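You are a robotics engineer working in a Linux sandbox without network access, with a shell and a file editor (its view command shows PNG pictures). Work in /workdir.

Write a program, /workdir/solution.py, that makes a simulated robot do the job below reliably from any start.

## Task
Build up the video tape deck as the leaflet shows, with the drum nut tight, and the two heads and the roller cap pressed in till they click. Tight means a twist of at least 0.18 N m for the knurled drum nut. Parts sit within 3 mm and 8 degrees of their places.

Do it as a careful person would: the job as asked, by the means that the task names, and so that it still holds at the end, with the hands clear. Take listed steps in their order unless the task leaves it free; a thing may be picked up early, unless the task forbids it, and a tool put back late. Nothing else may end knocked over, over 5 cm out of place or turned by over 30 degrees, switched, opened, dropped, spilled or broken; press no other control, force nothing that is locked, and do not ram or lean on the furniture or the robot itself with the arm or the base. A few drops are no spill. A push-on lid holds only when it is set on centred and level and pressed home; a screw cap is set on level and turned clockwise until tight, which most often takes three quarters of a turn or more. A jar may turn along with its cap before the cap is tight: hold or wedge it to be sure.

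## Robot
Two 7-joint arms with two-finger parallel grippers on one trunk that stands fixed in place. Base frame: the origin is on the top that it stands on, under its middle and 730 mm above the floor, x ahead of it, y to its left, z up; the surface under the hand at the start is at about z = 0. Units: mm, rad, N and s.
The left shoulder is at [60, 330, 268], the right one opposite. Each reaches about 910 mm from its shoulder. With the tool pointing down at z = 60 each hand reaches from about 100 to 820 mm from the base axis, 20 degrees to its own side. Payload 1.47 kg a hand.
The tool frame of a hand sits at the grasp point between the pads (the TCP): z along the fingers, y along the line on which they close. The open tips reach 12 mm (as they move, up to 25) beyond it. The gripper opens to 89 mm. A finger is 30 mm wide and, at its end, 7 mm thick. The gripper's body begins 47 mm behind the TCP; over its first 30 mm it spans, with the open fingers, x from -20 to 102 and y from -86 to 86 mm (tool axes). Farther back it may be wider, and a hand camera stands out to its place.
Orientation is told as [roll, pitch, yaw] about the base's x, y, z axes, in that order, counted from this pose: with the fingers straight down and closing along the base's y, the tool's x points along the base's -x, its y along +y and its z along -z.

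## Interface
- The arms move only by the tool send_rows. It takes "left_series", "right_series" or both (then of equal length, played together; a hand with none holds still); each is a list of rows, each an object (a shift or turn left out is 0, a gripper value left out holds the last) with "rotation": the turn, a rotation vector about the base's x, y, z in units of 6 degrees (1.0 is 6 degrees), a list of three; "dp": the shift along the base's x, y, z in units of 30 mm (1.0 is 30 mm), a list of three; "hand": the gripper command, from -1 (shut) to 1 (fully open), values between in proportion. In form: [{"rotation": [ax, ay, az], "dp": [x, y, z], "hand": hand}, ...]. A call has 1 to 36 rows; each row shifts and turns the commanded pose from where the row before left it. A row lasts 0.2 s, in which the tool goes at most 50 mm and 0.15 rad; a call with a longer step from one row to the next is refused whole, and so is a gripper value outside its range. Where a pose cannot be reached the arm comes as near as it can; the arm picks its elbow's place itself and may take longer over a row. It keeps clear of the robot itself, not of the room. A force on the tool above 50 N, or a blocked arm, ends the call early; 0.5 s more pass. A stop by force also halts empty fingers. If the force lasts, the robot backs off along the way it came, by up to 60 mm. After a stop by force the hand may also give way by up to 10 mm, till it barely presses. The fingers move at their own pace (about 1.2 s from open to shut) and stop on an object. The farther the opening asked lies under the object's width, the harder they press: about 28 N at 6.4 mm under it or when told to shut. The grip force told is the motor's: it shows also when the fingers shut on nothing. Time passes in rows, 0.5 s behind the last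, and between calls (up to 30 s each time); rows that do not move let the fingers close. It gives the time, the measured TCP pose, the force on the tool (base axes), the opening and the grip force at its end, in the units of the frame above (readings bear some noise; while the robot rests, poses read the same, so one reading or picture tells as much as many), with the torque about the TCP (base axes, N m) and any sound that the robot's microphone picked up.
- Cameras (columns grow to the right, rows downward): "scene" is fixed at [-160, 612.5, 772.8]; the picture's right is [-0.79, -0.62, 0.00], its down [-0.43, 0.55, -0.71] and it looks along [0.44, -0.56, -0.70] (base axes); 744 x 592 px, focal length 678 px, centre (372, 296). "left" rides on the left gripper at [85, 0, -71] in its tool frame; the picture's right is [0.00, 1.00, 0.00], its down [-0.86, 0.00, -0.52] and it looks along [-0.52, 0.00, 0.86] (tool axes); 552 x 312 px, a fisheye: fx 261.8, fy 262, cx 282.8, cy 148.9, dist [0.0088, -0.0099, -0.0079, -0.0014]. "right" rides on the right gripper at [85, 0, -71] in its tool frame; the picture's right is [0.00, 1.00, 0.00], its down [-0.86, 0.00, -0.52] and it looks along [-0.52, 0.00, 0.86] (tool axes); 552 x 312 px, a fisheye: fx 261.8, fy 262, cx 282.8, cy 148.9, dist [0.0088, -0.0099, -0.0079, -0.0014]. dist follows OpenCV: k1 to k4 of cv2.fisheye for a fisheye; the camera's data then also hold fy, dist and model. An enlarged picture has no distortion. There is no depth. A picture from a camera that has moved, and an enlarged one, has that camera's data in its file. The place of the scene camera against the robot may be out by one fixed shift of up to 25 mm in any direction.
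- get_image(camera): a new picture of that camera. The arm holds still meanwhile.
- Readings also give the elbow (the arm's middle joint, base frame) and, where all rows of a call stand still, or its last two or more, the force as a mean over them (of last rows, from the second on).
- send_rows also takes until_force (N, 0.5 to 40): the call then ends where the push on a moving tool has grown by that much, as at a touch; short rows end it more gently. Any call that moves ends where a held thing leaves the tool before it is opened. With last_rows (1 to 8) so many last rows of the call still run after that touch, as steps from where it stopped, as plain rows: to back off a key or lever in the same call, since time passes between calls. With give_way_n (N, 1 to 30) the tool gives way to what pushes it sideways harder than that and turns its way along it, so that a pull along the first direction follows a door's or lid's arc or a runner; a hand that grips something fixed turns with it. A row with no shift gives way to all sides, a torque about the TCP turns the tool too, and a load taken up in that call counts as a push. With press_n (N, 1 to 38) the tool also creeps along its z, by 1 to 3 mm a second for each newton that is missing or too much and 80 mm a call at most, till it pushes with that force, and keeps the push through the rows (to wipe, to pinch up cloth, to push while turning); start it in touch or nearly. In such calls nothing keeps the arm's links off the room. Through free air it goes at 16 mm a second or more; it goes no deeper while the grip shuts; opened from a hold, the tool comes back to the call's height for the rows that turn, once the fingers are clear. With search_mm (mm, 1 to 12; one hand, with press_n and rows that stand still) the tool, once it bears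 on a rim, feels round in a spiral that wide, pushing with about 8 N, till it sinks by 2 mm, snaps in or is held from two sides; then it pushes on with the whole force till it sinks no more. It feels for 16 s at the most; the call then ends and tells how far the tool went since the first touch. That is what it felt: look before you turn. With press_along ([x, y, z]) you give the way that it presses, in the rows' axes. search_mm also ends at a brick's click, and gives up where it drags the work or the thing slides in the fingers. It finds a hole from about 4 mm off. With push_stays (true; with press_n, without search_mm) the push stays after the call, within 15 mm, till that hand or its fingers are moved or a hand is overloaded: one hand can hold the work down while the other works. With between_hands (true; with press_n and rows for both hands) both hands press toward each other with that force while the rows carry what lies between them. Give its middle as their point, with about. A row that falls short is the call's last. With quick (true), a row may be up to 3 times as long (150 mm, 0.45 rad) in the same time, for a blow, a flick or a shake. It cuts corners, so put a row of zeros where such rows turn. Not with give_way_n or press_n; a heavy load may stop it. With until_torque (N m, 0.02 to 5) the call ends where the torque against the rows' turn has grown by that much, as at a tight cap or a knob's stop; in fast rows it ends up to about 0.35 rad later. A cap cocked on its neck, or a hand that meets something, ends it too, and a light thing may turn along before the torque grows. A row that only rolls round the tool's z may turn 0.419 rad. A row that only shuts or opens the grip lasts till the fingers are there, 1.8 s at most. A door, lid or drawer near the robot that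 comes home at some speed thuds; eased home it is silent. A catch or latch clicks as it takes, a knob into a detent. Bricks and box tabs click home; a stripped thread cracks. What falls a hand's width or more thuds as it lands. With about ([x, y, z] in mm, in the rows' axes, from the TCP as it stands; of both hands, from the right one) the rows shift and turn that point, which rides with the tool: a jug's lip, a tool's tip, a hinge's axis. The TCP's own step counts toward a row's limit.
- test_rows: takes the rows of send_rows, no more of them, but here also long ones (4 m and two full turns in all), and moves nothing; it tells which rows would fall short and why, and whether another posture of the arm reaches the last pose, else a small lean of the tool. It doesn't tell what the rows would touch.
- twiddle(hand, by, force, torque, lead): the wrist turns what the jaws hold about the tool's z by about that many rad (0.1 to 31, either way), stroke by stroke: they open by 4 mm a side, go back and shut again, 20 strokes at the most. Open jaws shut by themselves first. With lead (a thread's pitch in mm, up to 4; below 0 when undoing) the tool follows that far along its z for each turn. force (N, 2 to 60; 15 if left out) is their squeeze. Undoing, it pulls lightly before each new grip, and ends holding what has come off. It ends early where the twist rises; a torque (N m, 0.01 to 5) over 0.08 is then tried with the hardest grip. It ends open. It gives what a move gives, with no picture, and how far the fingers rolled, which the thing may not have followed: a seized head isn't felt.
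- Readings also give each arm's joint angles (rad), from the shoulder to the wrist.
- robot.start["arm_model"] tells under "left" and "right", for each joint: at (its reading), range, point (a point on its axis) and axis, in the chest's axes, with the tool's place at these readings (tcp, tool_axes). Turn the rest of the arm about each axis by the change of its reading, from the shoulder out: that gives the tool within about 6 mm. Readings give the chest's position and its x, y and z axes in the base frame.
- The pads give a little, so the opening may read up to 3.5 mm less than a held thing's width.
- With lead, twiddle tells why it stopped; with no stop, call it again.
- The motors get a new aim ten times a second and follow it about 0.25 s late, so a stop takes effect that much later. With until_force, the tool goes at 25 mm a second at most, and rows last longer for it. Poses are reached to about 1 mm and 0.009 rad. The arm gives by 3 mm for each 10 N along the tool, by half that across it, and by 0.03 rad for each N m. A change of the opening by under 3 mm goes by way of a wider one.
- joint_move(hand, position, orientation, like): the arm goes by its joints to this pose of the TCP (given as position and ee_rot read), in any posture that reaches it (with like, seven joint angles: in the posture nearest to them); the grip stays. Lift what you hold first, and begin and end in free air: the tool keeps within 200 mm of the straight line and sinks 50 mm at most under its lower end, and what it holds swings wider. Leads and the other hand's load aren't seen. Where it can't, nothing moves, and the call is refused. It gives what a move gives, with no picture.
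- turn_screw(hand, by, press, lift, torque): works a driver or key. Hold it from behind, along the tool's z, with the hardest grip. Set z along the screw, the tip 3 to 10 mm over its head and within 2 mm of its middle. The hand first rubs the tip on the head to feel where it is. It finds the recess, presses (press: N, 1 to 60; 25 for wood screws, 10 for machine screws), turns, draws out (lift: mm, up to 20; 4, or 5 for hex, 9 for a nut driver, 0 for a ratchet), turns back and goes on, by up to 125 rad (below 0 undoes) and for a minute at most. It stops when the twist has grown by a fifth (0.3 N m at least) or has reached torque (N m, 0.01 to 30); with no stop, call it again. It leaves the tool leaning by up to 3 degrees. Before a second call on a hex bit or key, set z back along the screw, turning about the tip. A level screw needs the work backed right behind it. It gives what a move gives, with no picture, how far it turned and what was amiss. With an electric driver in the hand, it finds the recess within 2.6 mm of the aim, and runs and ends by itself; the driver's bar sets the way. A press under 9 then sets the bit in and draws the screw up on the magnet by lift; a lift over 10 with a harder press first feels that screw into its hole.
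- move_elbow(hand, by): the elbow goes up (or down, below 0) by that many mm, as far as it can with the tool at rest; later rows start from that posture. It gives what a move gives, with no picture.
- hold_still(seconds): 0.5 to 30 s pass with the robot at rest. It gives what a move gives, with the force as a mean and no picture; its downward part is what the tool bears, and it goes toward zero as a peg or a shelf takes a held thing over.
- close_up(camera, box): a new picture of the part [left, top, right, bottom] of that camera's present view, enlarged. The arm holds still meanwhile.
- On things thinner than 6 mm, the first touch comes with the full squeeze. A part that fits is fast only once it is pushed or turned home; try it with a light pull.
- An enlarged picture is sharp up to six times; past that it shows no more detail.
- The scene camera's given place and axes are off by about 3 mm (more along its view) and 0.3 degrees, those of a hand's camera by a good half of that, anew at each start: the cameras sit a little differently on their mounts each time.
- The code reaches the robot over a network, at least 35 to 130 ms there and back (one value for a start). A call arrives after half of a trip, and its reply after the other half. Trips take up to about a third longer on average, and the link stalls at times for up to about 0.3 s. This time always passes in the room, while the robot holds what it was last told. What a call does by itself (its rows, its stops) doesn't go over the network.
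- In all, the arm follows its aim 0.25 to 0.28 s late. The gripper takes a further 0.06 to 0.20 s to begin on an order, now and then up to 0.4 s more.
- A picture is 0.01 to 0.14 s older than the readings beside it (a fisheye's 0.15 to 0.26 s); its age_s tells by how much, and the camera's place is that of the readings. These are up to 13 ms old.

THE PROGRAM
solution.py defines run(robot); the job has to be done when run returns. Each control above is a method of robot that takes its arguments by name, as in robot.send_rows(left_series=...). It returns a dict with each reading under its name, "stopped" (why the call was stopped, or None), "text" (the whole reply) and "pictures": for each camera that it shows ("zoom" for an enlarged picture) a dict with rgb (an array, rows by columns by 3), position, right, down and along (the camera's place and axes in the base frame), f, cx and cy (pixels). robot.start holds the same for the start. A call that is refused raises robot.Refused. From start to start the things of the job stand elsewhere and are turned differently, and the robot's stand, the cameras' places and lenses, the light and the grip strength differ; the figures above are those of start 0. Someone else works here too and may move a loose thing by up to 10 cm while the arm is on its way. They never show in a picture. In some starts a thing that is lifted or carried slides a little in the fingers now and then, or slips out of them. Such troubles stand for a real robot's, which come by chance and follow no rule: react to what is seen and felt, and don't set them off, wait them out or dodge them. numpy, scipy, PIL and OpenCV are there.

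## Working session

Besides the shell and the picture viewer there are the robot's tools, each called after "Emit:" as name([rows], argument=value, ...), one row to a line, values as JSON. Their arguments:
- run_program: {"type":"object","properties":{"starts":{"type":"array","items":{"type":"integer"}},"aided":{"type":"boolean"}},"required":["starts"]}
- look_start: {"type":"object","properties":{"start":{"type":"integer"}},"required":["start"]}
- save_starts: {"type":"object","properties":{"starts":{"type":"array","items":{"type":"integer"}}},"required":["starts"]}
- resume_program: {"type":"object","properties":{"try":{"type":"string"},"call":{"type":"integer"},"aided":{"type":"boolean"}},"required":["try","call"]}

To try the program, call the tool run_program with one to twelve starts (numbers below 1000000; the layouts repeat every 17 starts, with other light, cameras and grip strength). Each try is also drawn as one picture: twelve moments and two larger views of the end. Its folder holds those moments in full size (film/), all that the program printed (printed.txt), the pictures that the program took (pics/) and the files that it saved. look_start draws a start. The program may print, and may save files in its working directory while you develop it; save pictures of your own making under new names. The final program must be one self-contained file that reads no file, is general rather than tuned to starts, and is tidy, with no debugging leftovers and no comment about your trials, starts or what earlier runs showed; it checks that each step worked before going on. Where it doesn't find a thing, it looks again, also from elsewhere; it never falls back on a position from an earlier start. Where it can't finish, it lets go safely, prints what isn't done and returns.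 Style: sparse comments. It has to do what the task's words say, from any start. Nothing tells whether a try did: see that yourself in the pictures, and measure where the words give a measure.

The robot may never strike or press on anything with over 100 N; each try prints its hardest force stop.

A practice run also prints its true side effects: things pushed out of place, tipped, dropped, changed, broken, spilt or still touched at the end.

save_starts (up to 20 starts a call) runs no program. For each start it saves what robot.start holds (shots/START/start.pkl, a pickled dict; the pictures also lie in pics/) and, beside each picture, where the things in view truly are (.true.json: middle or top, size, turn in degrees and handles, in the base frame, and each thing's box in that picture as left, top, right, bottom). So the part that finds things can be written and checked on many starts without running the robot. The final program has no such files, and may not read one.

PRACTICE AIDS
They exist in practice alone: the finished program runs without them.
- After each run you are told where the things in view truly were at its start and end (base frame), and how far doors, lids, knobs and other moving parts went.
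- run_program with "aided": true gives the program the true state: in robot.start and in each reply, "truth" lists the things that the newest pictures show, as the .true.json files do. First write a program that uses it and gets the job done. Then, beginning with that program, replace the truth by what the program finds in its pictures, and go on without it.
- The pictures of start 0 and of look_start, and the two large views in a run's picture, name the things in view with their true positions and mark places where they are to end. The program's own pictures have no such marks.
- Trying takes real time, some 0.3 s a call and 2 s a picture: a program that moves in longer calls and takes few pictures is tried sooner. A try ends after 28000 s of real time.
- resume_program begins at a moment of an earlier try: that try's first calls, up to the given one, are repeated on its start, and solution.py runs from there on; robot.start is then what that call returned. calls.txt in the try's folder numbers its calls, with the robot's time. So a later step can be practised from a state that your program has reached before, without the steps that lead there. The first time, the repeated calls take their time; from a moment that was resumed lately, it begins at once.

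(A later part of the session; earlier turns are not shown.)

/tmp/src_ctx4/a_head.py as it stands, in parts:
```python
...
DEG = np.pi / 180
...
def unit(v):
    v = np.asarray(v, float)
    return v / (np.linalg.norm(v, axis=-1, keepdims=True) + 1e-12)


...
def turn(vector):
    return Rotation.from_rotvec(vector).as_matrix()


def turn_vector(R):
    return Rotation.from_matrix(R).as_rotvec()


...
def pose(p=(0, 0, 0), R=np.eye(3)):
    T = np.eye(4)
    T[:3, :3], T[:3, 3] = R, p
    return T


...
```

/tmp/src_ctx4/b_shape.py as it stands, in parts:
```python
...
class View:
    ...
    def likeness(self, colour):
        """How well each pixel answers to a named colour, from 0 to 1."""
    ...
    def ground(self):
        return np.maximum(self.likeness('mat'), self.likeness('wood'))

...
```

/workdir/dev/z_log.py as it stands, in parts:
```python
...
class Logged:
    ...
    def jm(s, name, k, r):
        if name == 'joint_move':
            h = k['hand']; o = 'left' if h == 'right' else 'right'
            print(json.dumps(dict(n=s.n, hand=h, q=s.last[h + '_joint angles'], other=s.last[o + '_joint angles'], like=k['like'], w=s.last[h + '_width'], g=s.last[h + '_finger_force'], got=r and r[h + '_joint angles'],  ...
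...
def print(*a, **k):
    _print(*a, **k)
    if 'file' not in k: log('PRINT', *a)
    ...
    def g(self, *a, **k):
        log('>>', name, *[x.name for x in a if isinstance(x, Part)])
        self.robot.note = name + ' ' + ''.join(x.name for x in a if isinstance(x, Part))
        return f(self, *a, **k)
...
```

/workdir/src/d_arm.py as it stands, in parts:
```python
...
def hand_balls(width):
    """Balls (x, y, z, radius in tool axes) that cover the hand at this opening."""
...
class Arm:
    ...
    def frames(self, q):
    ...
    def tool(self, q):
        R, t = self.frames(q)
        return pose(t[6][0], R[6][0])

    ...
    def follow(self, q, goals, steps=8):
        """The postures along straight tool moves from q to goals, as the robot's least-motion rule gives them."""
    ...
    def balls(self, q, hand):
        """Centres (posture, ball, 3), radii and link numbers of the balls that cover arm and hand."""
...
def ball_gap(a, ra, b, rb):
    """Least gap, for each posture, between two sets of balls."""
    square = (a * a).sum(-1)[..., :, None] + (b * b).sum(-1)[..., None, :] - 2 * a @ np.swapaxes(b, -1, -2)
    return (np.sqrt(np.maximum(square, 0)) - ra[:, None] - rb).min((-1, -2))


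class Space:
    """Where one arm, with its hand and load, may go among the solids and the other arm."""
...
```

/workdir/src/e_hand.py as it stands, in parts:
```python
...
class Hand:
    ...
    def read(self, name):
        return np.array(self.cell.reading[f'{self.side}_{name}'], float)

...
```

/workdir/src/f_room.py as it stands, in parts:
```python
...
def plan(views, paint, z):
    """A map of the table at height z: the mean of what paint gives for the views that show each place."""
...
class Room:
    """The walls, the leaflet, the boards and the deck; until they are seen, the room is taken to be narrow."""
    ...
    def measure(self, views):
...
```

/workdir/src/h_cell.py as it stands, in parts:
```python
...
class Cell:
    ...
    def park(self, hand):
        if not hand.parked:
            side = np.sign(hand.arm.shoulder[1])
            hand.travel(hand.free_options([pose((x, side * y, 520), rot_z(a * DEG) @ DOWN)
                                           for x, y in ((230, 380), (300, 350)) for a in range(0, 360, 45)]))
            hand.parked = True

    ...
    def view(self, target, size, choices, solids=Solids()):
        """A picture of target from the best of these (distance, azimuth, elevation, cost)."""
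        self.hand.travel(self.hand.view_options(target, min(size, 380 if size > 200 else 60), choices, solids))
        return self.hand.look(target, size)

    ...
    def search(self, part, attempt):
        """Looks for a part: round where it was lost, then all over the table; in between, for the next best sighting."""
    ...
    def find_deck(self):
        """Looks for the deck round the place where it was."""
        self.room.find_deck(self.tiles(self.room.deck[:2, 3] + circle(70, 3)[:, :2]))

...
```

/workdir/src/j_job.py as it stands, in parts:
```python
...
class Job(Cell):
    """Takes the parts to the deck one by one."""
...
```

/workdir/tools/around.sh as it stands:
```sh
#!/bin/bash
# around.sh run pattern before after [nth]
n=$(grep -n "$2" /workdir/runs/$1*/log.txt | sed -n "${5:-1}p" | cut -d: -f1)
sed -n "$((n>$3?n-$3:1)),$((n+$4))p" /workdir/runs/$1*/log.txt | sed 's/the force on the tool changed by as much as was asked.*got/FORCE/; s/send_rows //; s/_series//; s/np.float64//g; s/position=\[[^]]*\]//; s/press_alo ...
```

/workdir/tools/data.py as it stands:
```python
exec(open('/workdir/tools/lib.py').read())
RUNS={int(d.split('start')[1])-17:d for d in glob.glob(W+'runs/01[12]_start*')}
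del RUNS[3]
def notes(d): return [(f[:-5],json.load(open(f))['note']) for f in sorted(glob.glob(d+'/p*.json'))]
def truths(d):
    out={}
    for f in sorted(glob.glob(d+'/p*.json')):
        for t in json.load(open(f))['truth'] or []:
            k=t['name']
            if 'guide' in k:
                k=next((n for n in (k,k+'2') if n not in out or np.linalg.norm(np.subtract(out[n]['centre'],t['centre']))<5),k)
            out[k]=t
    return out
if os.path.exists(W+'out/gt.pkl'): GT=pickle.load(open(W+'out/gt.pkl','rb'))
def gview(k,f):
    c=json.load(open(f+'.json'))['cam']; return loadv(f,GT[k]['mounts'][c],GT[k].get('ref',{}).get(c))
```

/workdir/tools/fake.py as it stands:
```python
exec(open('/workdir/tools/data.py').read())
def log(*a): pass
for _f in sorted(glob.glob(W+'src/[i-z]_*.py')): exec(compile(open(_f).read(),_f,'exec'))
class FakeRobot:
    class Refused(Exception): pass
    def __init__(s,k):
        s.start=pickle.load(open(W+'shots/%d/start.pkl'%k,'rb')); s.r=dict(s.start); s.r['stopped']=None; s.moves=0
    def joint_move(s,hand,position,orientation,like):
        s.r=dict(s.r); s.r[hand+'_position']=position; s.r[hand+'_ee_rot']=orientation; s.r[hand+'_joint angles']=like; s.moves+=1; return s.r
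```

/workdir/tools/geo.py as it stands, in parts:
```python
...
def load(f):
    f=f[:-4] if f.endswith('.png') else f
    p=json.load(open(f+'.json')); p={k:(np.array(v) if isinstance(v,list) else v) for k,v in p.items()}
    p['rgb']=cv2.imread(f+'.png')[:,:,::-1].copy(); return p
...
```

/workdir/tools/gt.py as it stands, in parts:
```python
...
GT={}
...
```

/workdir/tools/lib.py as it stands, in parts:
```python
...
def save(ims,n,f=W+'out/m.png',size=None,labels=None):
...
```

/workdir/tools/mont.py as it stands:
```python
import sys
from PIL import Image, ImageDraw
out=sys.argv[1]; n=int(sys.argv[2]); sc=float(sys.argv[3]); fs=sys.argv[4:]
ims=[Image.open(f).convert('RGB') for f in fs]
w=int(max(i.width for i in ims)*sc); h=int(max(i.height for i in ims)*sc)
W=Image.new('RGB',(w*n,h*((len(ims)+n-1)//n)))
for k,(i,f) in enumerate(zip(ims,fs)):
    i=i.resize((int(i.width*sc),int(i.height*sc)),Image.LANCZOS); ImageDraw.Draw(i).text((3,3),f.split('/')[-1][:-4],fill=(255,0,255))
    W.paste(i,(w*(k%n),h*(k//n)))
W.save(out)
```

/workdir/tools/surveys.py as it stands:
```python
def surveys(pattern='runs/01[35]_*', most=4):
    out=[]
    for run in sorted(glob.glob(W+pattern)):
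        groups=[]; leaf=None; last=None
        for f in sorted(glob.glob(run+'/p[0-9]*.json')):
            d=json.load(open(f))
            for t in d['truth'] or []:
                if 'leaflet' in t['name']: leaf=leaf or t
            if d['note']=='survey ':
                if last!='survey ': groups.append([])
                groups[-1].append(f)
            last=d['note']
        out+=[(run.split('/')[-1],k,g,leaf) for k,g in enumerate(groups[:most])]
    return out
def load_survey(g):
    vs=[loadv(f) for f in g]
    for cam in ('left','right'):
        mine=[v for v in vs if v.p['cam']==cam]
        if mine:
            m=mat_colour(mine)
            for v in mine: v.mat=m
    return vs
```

```bash
cd /workdir && head -c 1500 runs/016_start52/calls.txt; echo; grep -n "^ *213\b\|^ *231\b" runs/016_start52/calls.txt | cut -c1-300; tail -3 runs/016_start64/calls.txt | cut -c1-200; cat > /tmp/t.py <<'E'
exec(open('/workdir/tools/fake.py').read())
import re
for run in sorted(glob.glob(W+'runs/01[3-6]*')):
    L=open(run+'/log.txt').read().split('\n'); pics={}
    for f in glob.glob(run+'/p[0-9]*.json'):
        d=json.load(open(f)); pics[d['call']]=d
    J=[json.loads(l) for l in open(run+'/jm.txt')]; seen=set()
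    for l in L:
        m=re.search(r'#(\d+) .*send_rows (\w+)_series.*-> \[(.*?)\] .* w([\d.]+) g.*robot\'s body',l)
        if not m: continue
        n,h,p,w=int(m[1]),m[2],np.array(eval(m[3])),float(m[4]); arm=ARMS[h]
        c=[(k,np.array(d['q'][h])) for k,d in pics.items() if k<n]+[(j['n'],np.array(j['got'])) for j in J if j['hand']==h and j['got'] and j['n']<n]
        q=max(c,key=lambda x:x[0])[1]; T=arm.tool(q); q=arm.follow(q,pose(p,T[:3,:3]))[0][0,-1]
        key=(h,tuple((q*3).round()))
        if key in seen: continue
        seen.add(key)
        (C,),r,link=arm.balls(q,hand_balls(w)); H=C[link==6]; rh=r[link==6]
        y=330*np.sign(p[1]); d=np.hypot(H[:,0]-60,H[:,1]-y)-rh; k=d.argmin()
        G=[ball_gap(C[link==a],r[link==a],C[link==b],r[link==b]) for a,b in ((0,6),(1,6),(0,5),(1,5),(0,4),(1,4),(2,6),(3,6),(4,6))]
        print(run[-7:],n,h,p,'z',T[:3,2],'axis %.0f at z %.0f r%.0f'%(d[k],H[k,2],rh[k]),np.array(G).astype(int))
E
python3 /tmp/t.py
```

```text
1 1.8 s joint_move
2 3.9 s joint_move
3 6.0 s joint_move
4 13.1 s joint_move
5 14.2 s hold_still
6 14.2 s close_up
7 17.1 s joint_move
8 18.2 s hold_still
9 18.2 s close_up
10 21.1 s joint_move
11 22.1 s hold_still
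12 22.2 s close_up
13 24.8 s joint_move
14 25.9 s hold_still
15 25.9 s close_up
16 27.8 s joint_move
17 34.1 s joint_move
18 35.1 s hold_still
19 35.2 s close_up
20 36.6 s joint_move
21 37.7 s hold_still
22 37.7 s close_up
23 39.8 s joint_move
24 40.9 s hold_still
25 40.9 s close_up
26 43.0 s joint_move
27 44.1 s hold_still
28 44.1 s close_up
29 48.7 s joint_move
30 49.7 s hold_still
31 49.8 s close_up
32 52.6 s joint_move
33 53.6 s hold_still
34 53.7 s close_up
35 59.8 s joint_move
36 60.9 s hold_still
37 61.0 s close_up
38 62.9 s joint_move
39 64.6 s joint_move
40 65.6 s hold_still
41 65.7 s close_up
42 68.3 s joint_move
43 71.0 s joint_move
44 72.8 s joint_move
45 73.8 s hold_still
46 73.8 s close_up
47 76.4 s joint_move
48 78.7 s joint_move
49 79.8 s hold_still
50 79.8 s close_up
51 81.6 s joint_move
52 85.0 s joint_move
53 86.5 s joint_move
54 87.5 s hold_still
55 87.6 s close_up
56 91.2 s joint_move
57 94.6 s joint_move
58 95.7 s hold_still
59 95.7 s close_up
60 115.2 s joint_move
61 121.3 s joint_move
62 122.3 s hold_still
63 122.4 s close_up
64 129.8 s joint_move
65 130.8 s hold_still
66 130.9 s close_up
67 138.3 s send_rows
68 140.3 s joint_move
69 142.1 s joint_move
70 143.9 s joint_move
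71 146.8 s joint_move
72 148.9 s joint_move
73 150.4 s joint_move
74
213:213 394.0 s send_rows
231:231 428.7 s send_rows
112 201.0 s joint_move
113 202.0 s hold_still
114 202.1 s close_upTraceback (most recent call last):
  File "/tmp/t.py", line 7, in <module>
    J=[json.loads(l) for l in open(run+'/jm.txt')]; seen=set()
                              ~~~~^^^^^^^^^^^^^^^
FileNotFoundError: [Errno 2] No such file or directory: '/workdir/runs/013_start0/jm.txt'
```

```bash
cd /workdir && sed -i "s/runs\/01\[3-6\]\*/runs\/01[5-6]*/" /tmp/t.py && python3 /tmp/t.py; cat > /tmp/t2.py <<'E'
exec(open('/workdir/tools/fake.py').read()); exec(open('/workdir/tools/surveys.py').read())
g=surveys('runs/016_start64',1)[0][2]; vs=load_survey(g)
c=Job(FakeRobot(13)); c.room.measure(vs); c.room.find_deck(vs); print(c.room.left,c.room.right,c.room.leaflet[:2,3],c.room.leaflet_half)
d=json.load(open(W+'runs/016_start64/p023.json'))
for h in c.hands: c.robot.r[h.side+'_joint angles']=d['q'][h.side]; print(d['q'][h.side])
c.robot.r['left_width']=40; c.reading=c.robot.r
_r=Space.route
def route(s,a,b,n,*k):
    t0=time.time(); r=_r(s,a,b,n,*k); print(b,n,len(r),'%.1f'%(time.time()-t0),flush=True); return r
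Space.route=route
c.park(c.hands[0])
E
timeout 200 python3 /tmp/t2.py 2>&1 | tail -32
```

```text
start34 382 left [171.4 276.2  36.7] z [ 0.  0. -1.] axis 75 at z 90 r19 [ 23  95  23  80  91  85 201 137  44]
start35 329 left [177.5 349.6  57.4] z [-0.44  0.19 -0.88] axis 86 at z 45 r4 [ 33 149  87 139 166 146 178  85  44]
start35 436 left [177.4 350.   55.9] z [-0.43  0.18 -0.88] axis 86 at z 43 r4 [ 33 154  85 139 168 147 184  93  44]
start35 461 left [177.5 350.   56.3] z [-0.44  0.19 -0.88] axis 86 at z 44 r4 [ 33 150  87 140 167 147 179  84  43]
start41 423 right [ -44.3 -314.6  115.6] z [ 0.57 -0.05 -0.82] axis 79 at z 106 r4 [ 29 137  94 141 160 142 168  76  42]
start41 426 right [ -44.4 -314.5  115.6] z [ 0.57 -0.05 -0.82] axis 80 at z 106 r4 [ 29 135  93 140 156 140 167  74  41]
start41 1854 left [-52.6 315.5 108.5] z [ 0.87  0.04 -0.5 ] axis 86 at z 108 r4 [ 35  89 166 171 226 180 120  51  34]
start52 213 left [176.9 356.9  37.1] z [-0.72  0.04 -0.69] axis 85 at z 36 r4 [ 34 160 126 186  99 109 252 170  44]
start52 231 right [177.8 351.7  55. ] z [-0.44  0.19 -0.88] axis 86 at z 43 r4 [562 481 494 399 402 292 358 178  44]
start52 252 left [175.7 358.6  47.3] z [-0.52 -0.04 -0.85] axis 86 at z 40 r4 [ 34  85  63  41  58  31 273 177  44]
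start52 274 left [177.9 350.5  56.1] z [-0.44  0.19 -0.88] axis 86 at z 44 r4 [ 34 145  87 138 163 145 171  77  42]
start52 298 right [179.7 348.6  44. ] z [-0.63  0.28 -0.72] axis 85 at z 38 r4 [562 481 495 397 398 287 355 177  44]
start52 316 left [177.2 357.6  37.2] z [-0.72  0.03 -0.69] axis 86 at z 36 r4 [ 34  55 107  64 101  29 254 175  44]
start52 360 right [178.2 349.9  56.2] z [-0.44  0.2  -0.88] axis 86 at z 44 r4 [566 481 497 397 400 288 356 177  44]
start52 378 left [177.1 357.   37.3] z [-0.72  0.03 -0.69] axis 86 at z 36 r4 [ 34  56 107  64  94  27 255 175  44]
start52 442 left [179.7 349.   43.8] z [-0.64  0.27 -0.72] axis 85 at z 156 r25 [ 34  56  91  51  87  24 248 176  44]
start56 860 left [ 163.4 -308.1   63.1] z [-0.31 -0.19 -0.93] axis 83 at z 163 r16 [505 437 433 354 363 271 367 181  44]
start56 886 left [ 164.5 -308.5   61.6] z [-0.31 -0.19 -0.93] axis 84 at z 161 r16 [512 453 440 367 364 269 367 181  44]
start56 904 right [ 171.2 -313.1   51.7] z [-0.57 -0.01 -0.82] axis 86 at z 41 r4 [ 33  76  72  53  67  41 270 175  44]
start62 448 right [ 167.7 -355.3   44.5] z [-0.43  0.25 -0.87] axis 82 at z 32 r4 [ 31  81  54  43  50  40 268 177  44]
493.0 -492.0 [559.     6.65] 217
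[-0.302, 0.681, 1.011, 2.011, -0.065, 1.777, -2.552]
[-0.717, -0.6, 0.3, 1.653, 0.187, 2.058, 1.977]
[-0.35 -0.56  0.13  1.66  0.08  2.04 -2.56] 0 1 0.0
```

```bash
cd /workdir && grep -n "inspect lower" -A8 runs/016_start54/log.txt | grep " p0" | head -2; ls runs/016_start54/film | head -20; python3 tools/mont.py out/m.png 4 0.55 runs/016_start54/p028.png runs/016_start54/p029.png runs/016_start66/p046.png runs/016_start66/p047.png
```

```text
170-  #161 p029 left
173-  #164 p030 left
00_0s.png
01_23s.png
02_48s.png
03_82s.png
04_125s.png
05_167s.png
06_211s.png
07_261s.png
08_328s.png
09_461s.png
10_571s.png
11_689s.png
```

View /workdir/out/m.png

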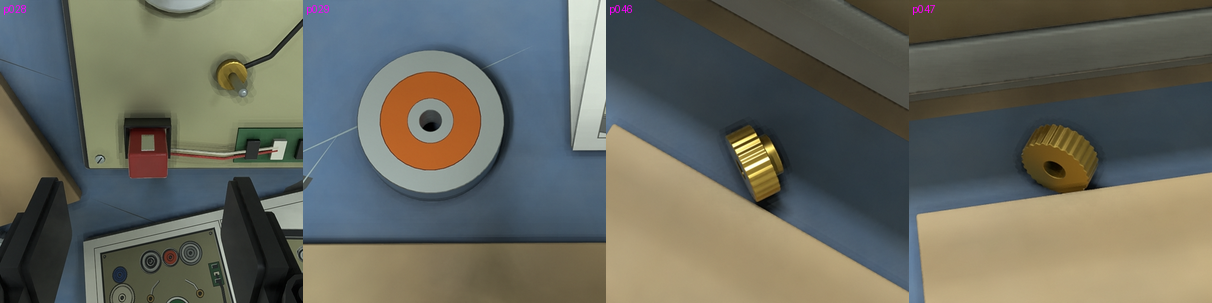

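View /workdir/shots/3/pics/000_scene.png

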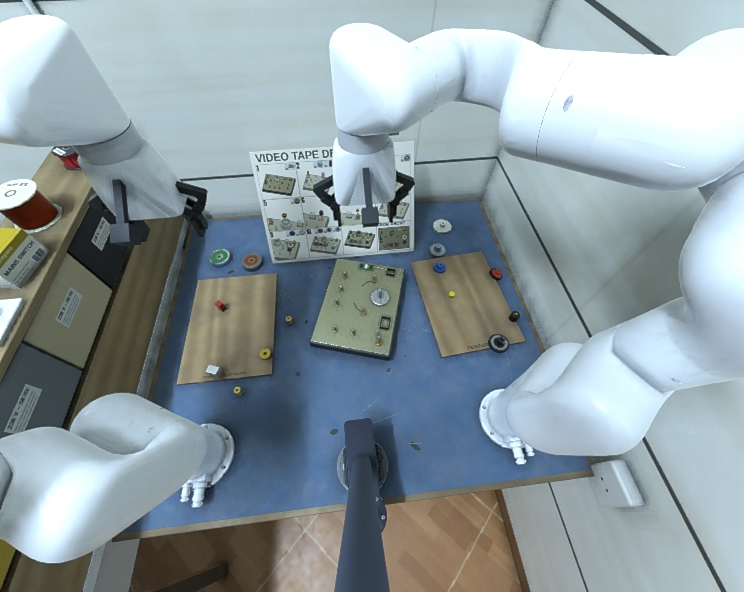

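```bash
cd /workdir && cat > /tmp/t2.py <<'E'
exec(open('/workdir/tools/fake.py').read()); exec(open('/workdir/tools/surveys.py').read())
for run,k,g,leaf in surveys('runs/016_*',1):
    vs=load_survey(g); r=Room(); r.measure(vs); print(run,r.left,r.right,r.leaflet[:2,3],r.leaflet_half,leaf and leaf['centre'])
E
python3 /tmp/t2.py; for k in 1 2 3; do echo "-- 56/$k"; W=150 tools/around.sh 016_start56 "no free way" 5 0 $k; done; for k in 1 2; do echo "-- 62/$k"; W=150 tools/around.sh 016_start62 "no free way" 5 0 $k; done;  echo "-- 66"; W=150 tools/around.sh 016_start66 "no free way" 5 0; grep -h REFUSED runs/016*/log.txt | sed 's/.*} //; s/[0-9]\+/N/g' | sort | uniq -c
```

```text
016_start52 445.0 -546.0 [505.   -79.65] 217 [605.0, -80.0, 133.0]
016_start54 496.0 -495.0 [556.    93.65] 217 [655.0, 0.0, 133.0]
016_start56 445.0 -543.0 [502.01 -62.7 ] 217 [599.0, -59.0, 133.0]
016_start58 445.0 -549.0 [508.   -31.65] 217 [605.0, -30.0, 133.0]
016_start60 493.0 -492.0 [556.    -1.65] 217 [655.0, 0.0, 133.0]
016_start62 493.0 -495.0 [511.     4.35] 217 [610.0, 6.0, 133.0]
016_start64 493.0 -492.0 [559.     6.65] 217 [657.0, 9.0, 133.0]
016_start66 496.0 -492.0 [550.   -13.65] 217 [645.0, -12.0, 133.0]
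-- 56/1
 REFUSED joint_move {'hand': 'right' 'position': [396.54 -53.16 217.84]} it found no way there; nothing moved
 REFUSED joint_move {'hand': 'right' 'position': [422.33 -76.25 223.25]} it found no way there; nothing moved
 REFUSED joint_move {'hand': 'right' 'position': [382.73 -47.59 213.68]} it found no way there; nothing moved
 REFUSED joint_move {'hand': 'right' 'position': [407.47 -60.13 220.88]} it found no way there; nothing moved
 REFUSED joint_move {'hand': 'right' 'position': [399.6 -54.8 218.75]} it found no way there; nothing moved
PRINT roller cap: the right arm finds no free way
-- 56/2
 REFUSED joint_move {'hand': 'right' 'position': [394.1 -51.89 216.93]} it found no way there; nothing moved
 REFUSED joint_move {'hand': 'right' 'position': [422.67 -76.34 223.27]} it found no way there; nothing moved
 REFUSED joint_move {'hand': 'right' 'position': [419.9 -72.49 223.11]} it found no way there; nothing moved
 REFUSED joint_move {'hand': 'right' 'position': [392.41 -51.07 216.44]} it found no way there; nothing moved
 REFUSED joint_move {'hand': 'right' 'position': [390.17 -50.15 215.74]} it found no way there; nothing moved
PRINT roller cap: the right arm finds no free way
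-- 56/3
 REFUSED joint_move {'hand': 'right' 'position': [446.84 36.22 217.29]} it found no way there; nothing moved
 REFUSED joint_move {'hand': 'right' 'position': [448.62 33.79 219.15]} it found no way there; nothing moved
 REFUSED joint_move {'hand': 'right' 'position': [399.43 48.2 208.49]} it found no way there; nothing moved
 REFUSED joint_move {'hand': 'right' 'position': [452.47 30.15 224.05]} it found no way there; nothing moved
 REFUSED joint_move {'hand': 'right' 'position': [453.17 28.42 224.55]} it found no way there; nothing moved
PRINT large gear: the right arm finds no free way
-- 62/1
 REFUSED joint_move {'hand': 'left' 'position': [318.16 166.09 197.81]} it found no way there; nothing moved
 #297 562s joint_move hand=left -> [430.0 71.3 184.4] F[0.8 -0.3 0.0] w26.7 g28 
 #298 564s joint_move hand=left -> [493.1 -46.5 328.9] F[-0.3 -0.6 -0.2] w26.7 g28 
 REFUSED joint_move {'hand': 'left' 'position': [512.3 -86.49 343.13]} it found no way there; nothing moved
 REFUSED joint_move {'hand': 'left' 'position': [514.95 -32.69 343.84]} it found no way there; nothing moved
PRINT drum nut: the left arm finds no free way
-- 62/2
 REFUSED joint_move {'hand': 'right' 'position': [412.1 -22.28 204.28]} it found no way there; nothing moved
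 #687 1354s joint_move hand=right -> [494.6 -124.7 274.1] F[0.6 -0.6 0.4] w14.6 g28 
 REFUSED joint_move {'hand': 'right' 'position': [222.1 -64.72 221.97]} it found no way there; nothing moved
 REFUSED joint_move {'hand': 'right' 'position': [481.5 -21.36 229.18]} it found no way there; nothing moved
 REFUSED joint_move {'hand': 'right' 'position': [222.17 -64.78 221.97]} it found no way there; nothing moved
PRINT clutch wheel: the right arm finds no free way
-- 66
 REFUSED joint_move {'hand': 'right' 'position': [178.31 -115.56 148.82]} it found no way there; nothing moved
 REFUSED joint_move {'hand': 'right' 'position': [178.31 -115.57 148.82]} it found no way there; nothing moved
 REFUSED joint_move {'hand': 'right' 'position': [178.31 -115.56 148.82]} it found no way there; nothing moved
 REFUSED joint_move {'hand': 'right' 'position': [178.31 -115.56 148.82]} it found no way there; nothing moved
 REFUSED joint_move {'hand': 'right' 'position': [304.17 -42.04 202.3]} it found no way there; nothing moved
PRINT erase head: the right arm finds no free way
    200 it found no way there; nothing moved
```

```bash
cd /workdir && cat > /tmp/t2.py <<'E'
exec(open('/workdir/tools/fake.py').read()); exec(open('/workdir/tools/surveys.py').read())
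rows=[]
for f in sorted(glob.glob(W+'runs/016*/jm.txt')):
    for l in open(f):
        j=json.loads(l); a=ARMS[j['hand']]; q=np.linspace(j['q'],j['like'],21); R,t=a.frames(q); P=t[6]; Z=R[6][:,:,2]
        load=j['g']>5 and j['w']>3
        tilt=np.arccos(np.clip(-Z[:,2],-1,1))/DEG; dz=np.arccos(np.clip(Z@Z[0],-1,1))/DEG; de=np.arccos(np.clip(Z@Z[-1],-1,1))/DEG
        d=P-P[0]; u=unit(P[-1]-P[0]); astray=np.linalg.norm(d-(d@u)[:,None]*u,axis=1).max()
        rows.append((load,j['got'] is not None,np.minimum(dz,de).max(),dz[-1],tilt.max(),astray,min(P[0,2],P[-1,2])-P[:,2].min(),abs(q[-1]-q[0]).max(),abs(q[-1]-q[0])[4],np.hypot(*(P[:,:2]-[40,0]).T).min(),f[-14:-7],j['n']))
A=np.array([r[:10] for r in rows],float)
for load in (1,0):
    for ok in (1,0):
        S=A[(A[:,0]==load)&(A[:,1]==ok)]; print('load',load,'ok',ok,len(S))
        if len(S):
            for k,n in enumerate('off_both turn tiltmax astray sag dq dq5 post'.split()): print('   ',n,np.percentile(S[:,k+2],[0,10,50,90,100]).round(1))
g=surveys('runs/016_start54',1)[0][2]; vs=load_survey(g)
ims=[plan(vs,lambda v:np.float32(v.rgb[...,k]),0) for k in range(3)]
paper = plan(vs, lambda view: 1 - 2 * view.ground() - view.likeness('plate'), 0); mat=plan(vs, lambda view: view.likeness('mat'), 0)
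save([np.uint8(np.dstack(ims)).transpose(1,0,2)[::-1,::-1][:150],np.uint8(np.dstack([paper*127+128]*3).clip(0,255)).transpose(1,0,2)[::-1,::-1][:150],np.uint8(np.dstack([mat*255]*3).clip(0,255)).transpose(1,0,2)[::-1,::-1][:150]],3)
E
python3 /tmp/t2.py
```

```text
load 1 ok 1 168
    off_both [ 0.   0.2  4.7 19.3 47.1]
    turn [ 0.   0.1  8.8 37.8 62.2]
    tiltmax [ 0.1  0.5 15.1 44.8 75. ]
    astray [ 0.8  3.5 14.9 48.5 98.7]
    sag [ 0.   0.   0.   0.2 22.8]
    dq [0.2 0.3 0.7 1.6 2.8]
    dq5 [0.  0.  0.1 0.7 2. ]
    post [ 88.6 181.7 312.1 457.1 609.8]
load 1 ok 0 200
    off_both [ 3.2  5.9 12.8 30.9 47.3]
    turn [ 0.2  8.9 18.5 62.3 67. ]
    tiltmax [12.  33.5 49.  62.6 65.9]
    astray [  2.4  11.8  38.5  80.6 121.9]
    sag [ 0.   0.   0.  22.6 30.1]
    dq [0.4 0.8 1.1 1.8 3.7]
    dq5 [0.  0.5 0.8 1.3 2.2]
    post [128.  180.4 341.4 421.  527.4]
load 0 ok 1 1123
    off_both [ 0.   0.6 18.4 34.1 60.5]
    turn [  0.    0.2  36.7  63.3 122.7]
    tiltmax [  0.1  18.4  50.2  66.2 131.6]
    astray [  0.    3.8  31.7  81.6 129.9]
    sag [ 0.   0.   0.   4.5 30.3]
    dq [0.  0.3 1.  2.1 5.4]
    dq5 [0.  0.  0.4 1.  2.6]
    post [ 88.1 212.2 376.5 456.5 663.9]
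load 0 ok 0 0
```

View /workdir/out/m.png

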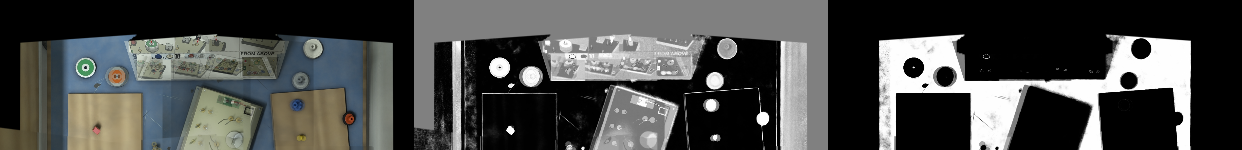

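```bash
cd /workdir && sed -i 's/paper = plan(views, lambda view: 1 - 2 \* view.ground() - view.likeness(.plate.), 0)/paper = plan(views, lambda view: 1 - 2 * view.ground(), 0)/' src/f_room.py && cat > /tmp/t2.py <<'E'
exec(open('/workdir/tools/fake.py').read()); exec(open('/workdir/tools/surveys.py').read())
rows=[]
for f in sorted(glob.glob(W+'runs/01[56]*/jm.txt')):
    for l in open(f):
        j=json.loads(l); a=ARMS[j['hand']]; q=np.linspace(j['q'],j['like'],21); R,t=a.frames(q); P=t[6]; Z=R[6][:,:,2]
        if not(j['g']>5 and j['w']>3): continue
        S=turn(np.linspace(0,1,21)[:,None]*turn_vector(R[6][-1]@R[6][0].T))@R[6][0]
        dev=np.linalg.norm(turn_vector(R[6]@S.transpose(0,2,1)),axis=1).max()/DEG
        U=R[6][:,2,:]  # up in tool axes
        du=np.arccos(np.clip(U@U[0],-1,1))/DEG; tilt=np.arccos(np.clip(-Z[:,2],-1,1))/DEG
        rows.append((j['got'] is not None,dev,du.max(),du[-1],du.max()-du[-1],tilt.max()-max(tilt[0],tilt[-1]),tilt.max()))
A=np.array(rows,float)
for ok in (1,0):
    S=A[A[:,0]==ok]; print('ok',ok,len(S))
    for k,n in enumerate('slerp upmax upend upover tiltover tilt'.split()): print('   ',n,np.percentile(S[:,k+1],[0,2,10,50,90,98,100]).round(1))
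out=[]
for run,k,g,leaf in surveys('runs/01[356]_*',3):
    vs=load_survey(g); r=Room(); r.measure(vs); out.append(leaf and '%.0f/%.0f/%d'%(*(r.leaflet[:2,3]-leaf['centre'][:2]+[96,0]),r.leaflet_half))
for k in GT:
    r=Room(); r.measure([gview(k,f) for f,n in notes(RUNS[k]) if n=='tile']); leaf=truths(RUNS[k]).get('tape deck leaflet'); out.append(leaf and '%.0f/%.0f/%d'%(*(r.leaflet[:2,3]-leaf['centre'][:2]+[96,0]),r.leaflet_half))
print(*out)
E
python3 /tmp/t2.py
```

```text
ok 1 373
    slerp [  0.    0.1   0.3   2.6   8.2  15.2 179.1]
    upmax [  0.    0.1   0.5  14.8  49.1  81.7 100. ]
    upend [  0.    0.    0.1  14.5  49.1  81.7 100. ]
    upover [ 0.   0.   0.   0.   2.8  7.9 17.2]
    tiltover [ 0.   0.   0.   0.   2.4  7.5 17.2]
    tilt [  0.1   0.2   1.2  19.8  60.7  91.9 124.2]
ok 0 381
    slerp [  0.8   3.2   5.5  10.   24.9 175.3 179.5]
    upmax [  6.3   9.4  16.   40.1  72.4 102.7 160.1]
    upend [  0.2   6.   11.9  39.1  68.4 101.  160.1]
    upover [ 0.   0.   0.   0.   2.4 19.1 37. ]
    tiltover [ 0.   0.   0.   1.7  8.9 16.7 37. ]
    tilt [ 12.   13.   38.4  54.4  74.7  96.5 138.3]
3/-2/217 -1/-3/217 0/-3/217 0/-3/219 0/-3/222 -1/-0/225 -1/0/222 -1/3/225 0/-5/217 0/-5/217 0/1/219 2/-3/219 -1/-3/217 -1/-6/219 -1/-7/219 2/-2/217 -1/-2/217 -1/1/222 -1/7/219 0/-2/219 -1/0/225 0/-2/219 -1/-4/222 2/-2/217 -3/-2/217 0/-2/217 -2/-2/217 1/-2/219 0/-3/219 -1/0/222 -1/0/217 -1/-3/219 -1/-4/222 -1/-2/219 -1/1/219 1/2/217 -1/1/219 0/-2/219 1/-2/219 1/-2/219 -1/0/222 1/1/219 1/-3/219
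```

```bash
cd /workdir && ls && wc -l src/*.py && cat tools/build.sh && cat src/a_head.py src/c_model.py
```

```text
__pycache__
dev
out
pics
runs
shots
solution.py
src
start0
tools
    77 src/a_head.py
   263 src/b_shape.py
   119 src/c_model.py
   262 src/d_arm.py
   223 src/e_hand.py
   119 src/f_room.py
   156 src/g_find.py
   212 src/h_cell.py
   186 src/i_grasp.py
   405 src/j_job.py
  2022 total
#!/bin/bash
# build.sh files... : sources + given dev files -> solution.py
cd /workdir; cat src/*.py "$@" > solution.py; python3 -m py_compile solution.py
"""Builds up the video tape deck as its leaflet shows. Lengths in mm, angles in rad."""
import cv2
import numpy as np
from scipy import ndimage
from scipy.optimize import linear_sum_assignment
from scipy.spatial.transform import Rotation

UP = np.array([0., 0., 1.])
DOWN = np.diag([-1., 1., -1.])
DEG = np.pi / 180


class Trouble(Exception):
    """A step did not work out."""


def unit(v):
    v = np.asarray(v, float)
    return v / (np.linalg.norm(v, axis=-1, keepdims=True) + 1e-12)


def wrap(a):
    return (a + np.pi) % (2 * np.pi) - np.pi


def rot_y(a):
    c, s, o = np.cos(a), np.sin(a), np.zeros_like(a, float)
    return np.stack([c, o, s, o, o + 1, o, -s, o, c], -1).reshape(np.shape(a) + (3, 3))


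def rot_z(a):
    c, s, o = np.cos(a), np.sin(a), np.zeros_like(a, float)
    return np.stack([c, -s, o, s, c, o, o, o, o + 1], -1).reshape(np.shape(a) + (3, 3))


def turn(vector):
    return Rotation.from_rotvec(vector).as_matrix()


def turn_vector(R):
    return Rotation.from_matrix(R).as_rotvec()


def align(a, b):
    """The least turn that takes direction a to direction b."""
    axis = np.cross(a, b)
    if np.linalg.norm(axis) < 1e-6:
        axis = np.cross(a, [.6, .8, .01]) * 1e-9
    return turn(axis / np.linalg.norm(axis) * np.arctan2(np.linalg.norm(axis), np.dot(a, b)))


def pose(p=(0, 0, 0), R=np.eye(3)):
    T = np.eye(4)
    T[:3, :3], T[:3, 3] = R, p
    return T


def inverse(T):
    return pose(-T[:3, :3].T @ T[:3, 3], T[:3, :3].T)


def apply(T, points):
    return np.asarray(points, float) @ T[:3, :3].T + T[:3, 3]


def shifted(T, by):
    return pose(T[:3, 3] + by, T[:3, :3])


def heading(T):
    return np.arctan2(T[1, 0], T[0, 0])


def lean(T):
    return np.arccos(np.clip(T[2, 2], -1, 1))


# ---------------------------------------------------------------- the deck and its parts

PLATE = 34.
POSTS = {  # x, y, radius and top of the collar, radius and top of the post
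    'drum': (-22, 48, 24, 40, 4, 83), 'left guide': (-74, 22, 7, 39, 2, 60), 'right guide': (30, 14, 7, 39, 2, 60),
    'pinch': (104, 68, 8, 39, 3, 70), 'capstan': (88.4, 62, 5, 38, 1.75, 66), 'large gear': (92, 2, 6, 37, 3, 56),
    'small gear': (92, -44, 6, 37, 3, 56), 'grey reel': (-72, -58, 6, 37, 2.5, 58), 'clutch wheel': (-27, -58, 6, 37, 3, 54),
    'black reel': (18, -58, 6, 37, 2.5, 58)}
SOCKETS = {'erase': (-108.3, 62, 7.2, 9.2), 'sound': (50, 74, 13.2, 9.2)}
SOCKET_TOP = 43.5


def deck_shape(with_plate, fitted=()):
    rounds = [(x, y, r, PLATE, top, 'brass') for x, y, r, top, _, _ in POSTS.values()]
    rounds += [(x, y, r, foot, top - 1.5, 'steel') for x, y, _, foot, r, top in POSTS.values()]
    blocks = [((-126.2, -30.3, PLATE + .3), (-103.9, 14, PLATE + 1.1), 'green')]
    blocks += [((-130.7, -95.7, PLATE - .8), (130.7, 95.7, PLATE), 'plate')] * with_plate
    for x, y, a, b in SOCKETS.values():
        for s in (-1, 1):
            x0, x1 = sorted((x + s * a, x + s * (a + 2.5)))
            y0, y1 = sorted((y + s * b, y + s * (b + 2.5)))
            blocks += [((x0, y - b - 2.5, PLATE), (x1, y + b + 2.5, SOCKET_TOP), 'black'),
                       ((x - a - 2.5, y0, PLATE), (x + a + 2.5, y1, SOCKET_TOP), 'black')]
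    for part in fitted:
        x, y, z = seat = part.seat[:3, 3]
        rounds += [(x, y, r, z + z0, z + z1, 'part') for _, _, r, z0, z1 in part.shape.rounds]
        blocks += [(*(block + seat), 'part') for block in part.shape.blocks[:1]]
    return Shape(rounds, blocks, gap=3)


def turned(body, tops=(), ends=()):
    """A round part: stacked (radius, z0, z1, colour), rings (radius, z, colour) on top faces and on both ends."""
    height = max(b[2] for b in body)
    rings = list(tops) + [(r, z, colour) for r, colour in ends for z in (0, height)]
    painted = [(r, z, z + .01 * (k + 1), colour) if z else (r, -.01 * (k + 1), 0, colour)
               for k, (r, z, colour) in enumerate(rings)]
    return Shape([(0, 0, *b) for b in list(body) + painted], gap=.9 + body[0][0] / 25)


def head(half, colour, bevel, face, marks):
    """A block with the same marks (half width, z0, z1) on both faces across the axis face."""
    blocks = [((-half[0], -half[1], 0), (*half, 30), colour)]
    for wide, z0, z1 in marks:
        for side in (-1, 1):
            low, high = np.array([-wide, -wide, z0]), np.array([wide, wide, z1])
            low[face], high[face] = side * half[face] + np.array([-.02, .02])
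            blocks.append((low, high, 'mark'))
    return Shape(blocks=blocks, gap=1.3, bevel=bevel)


class Part:
    """A part: its shape, where it is gripped (half widths, heights), and its seat and entry height on the deck."""

    def __init__(self, name, shape, half, zone, seat, entry, clicks=False, two_ended=False, screws=False):
        self.name, self.shape, self.half, self.zone = name, shape, np.ones(2) * half, zone
        self.seat, self.entry = pose(seat), entry - seat[2]
        self.clicks, self.two_ended, self.screws = clicks, two_ended, screws
        self.round = len(shape.rounds) > 0
        self.height = shape.points[:, 2].max()
        self.radius = np.hypot(*shape.points[:, :2].T).max()
        self.bulk = np.hypot(self.radius, self.height / 2)
        self.flip = pose((0, 0, self.height), rot_y(np.pi))
        self.spins = np.array([pose(R=rot_z(a * DEG)) for a in range(0, 360, 15 if self.round else 180)])
        self.crisp = .37 if 'gear' in name else .62  # the share of its edges that a good picture shows
        self.T, self.lost_at, self.fitted, self.handled = None, None, False, False
        self.not_at, self.failed_grips, self.moves = [], [], 0

    def lose(self, point):
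        self.T, self.lost_at = None, point

    def middle(self, T=None):
        return apply(self.T if T is None else T, [0, 0, self.height / 2])

    def resting(self, point, R):
        """The pose, turned by R, with the middle over point and the lowest edge at its height."""
        return pose([*(point - R[:, 2] * self.height / 2)[:2], point[2] - (self.shape.points @ R[2]).min()], R)


def parts_in_order():
    """The parts in the order of the leaflet's steps."""
    def on(post, above=0):
        x, y, _, collar, _, top = POSTS[post]
        return (x, y, collar + above), top

    def into(socket):
        return (*SOCKETS[socket][:2], PLATE), SOCKET_TOP

    def wheel(name, disc, hub, rings, hole):
        shape = turned([(disc[0], 0, *disc[1:]), (hub[0], disc[1], *hub[1:])], [(r, disc[1], c) for r, c in rings], [(hole, 'hole')])
        return Part(name, shape, hub[0], (11, hub[1]), *on(name))

    sound = head((13, 9), 'mirror', 1.8, 1, [(2., 13.2, 15.6), (2., 25.2, 27.6)])
    erase = head((7, 9), 'red', 1.3, 0, [(3., 13, 27.4)])
    lower = turned([(28.9, 0, 18, 'steel')], [(20, 18, 'amber'), (8.9, 18, 'steel')], [(4.4, 'hole')])
    upper = turned([(28.9, 0, 16, 'mirror')], [(24, 16, 'green'), (11, 16, 'mirror')], [(4.5, 'hole')])
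    nut = turned([(7.5, 0, 4, 'brass'), (13.2, 4, 14, 'brass')], [], [(4.5, 'hole')])
    pinch = turned([(10.8, 0, 22, 'black')], [], [(5.4, 'brass'), (3.5, 'hole')])
    cap = turned([(8, 0, 10.6, 'yellow'), (6.7, 10.6, 12, 'yellow')])
    guide = turned([(7.4, 0, 2.3, 'brass'), (6.5, 2.3, 22.7, 'ivory'), (7.4, 22.7, 25, 'brass')], [], [(3.3, 'hole')])
    return [
        Part('sound head', sound, (13, 9), (14, 30), *into('sound'), clicks=True),
        Part('erase head', erase, (7, 9), (14, 30), *into('erase'), clicks=True),
        Part('lower drum', lower, 29, (4, 18), *on('drum')),
        Part('head drum', upper, 29, (4, 16), *on('drum', 18)),
        Part('drum nut', nut, 13, (4, 14), *on('drum', 34), screws=True),
        Part('pinch roller', pinch, 11, (6, 22), *on('pinch'), two_ended=True),
        Part('roller cap', cap, 8, (3, 11), *on('pinch', 22), clicks=True),
        Part('guide roller', guide, 7.5, (8, 25), *on('left guide'), two_ended=True),
        Part('guide roller', guide, 7.5, (8, 25), *on('right guide'), two_ended=True),
        wheel('small gear', (16.7, 8, 'blue'), (7.9, 20, 'blue'), [(11, 'blue')], 3.3),
        wheel('large gear', (27.5, 8, 'ivory'), (7.9, 20, 'ivory'), [(22.2, 'ivory')], 3.3),
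        wheel('clutch wheel', (19.3, 8.8, 'black'), (7.7, 20, 'orange'), [(15, 'orange')], 3.3),
        wheel('black reel', (24.9, 8.3, 'black'), (8.3, 26, 'black'), [(19.9, 'steel'), (14, 'black')], 2.8),
        wheel('grey reel', (24.9, 8.3, 'grey'), (8.3, 26, 'grey'), [(19.9, 'steel'), (14, 'grey')], 2.8)]


FITTINGS = deck_shape(False)
```

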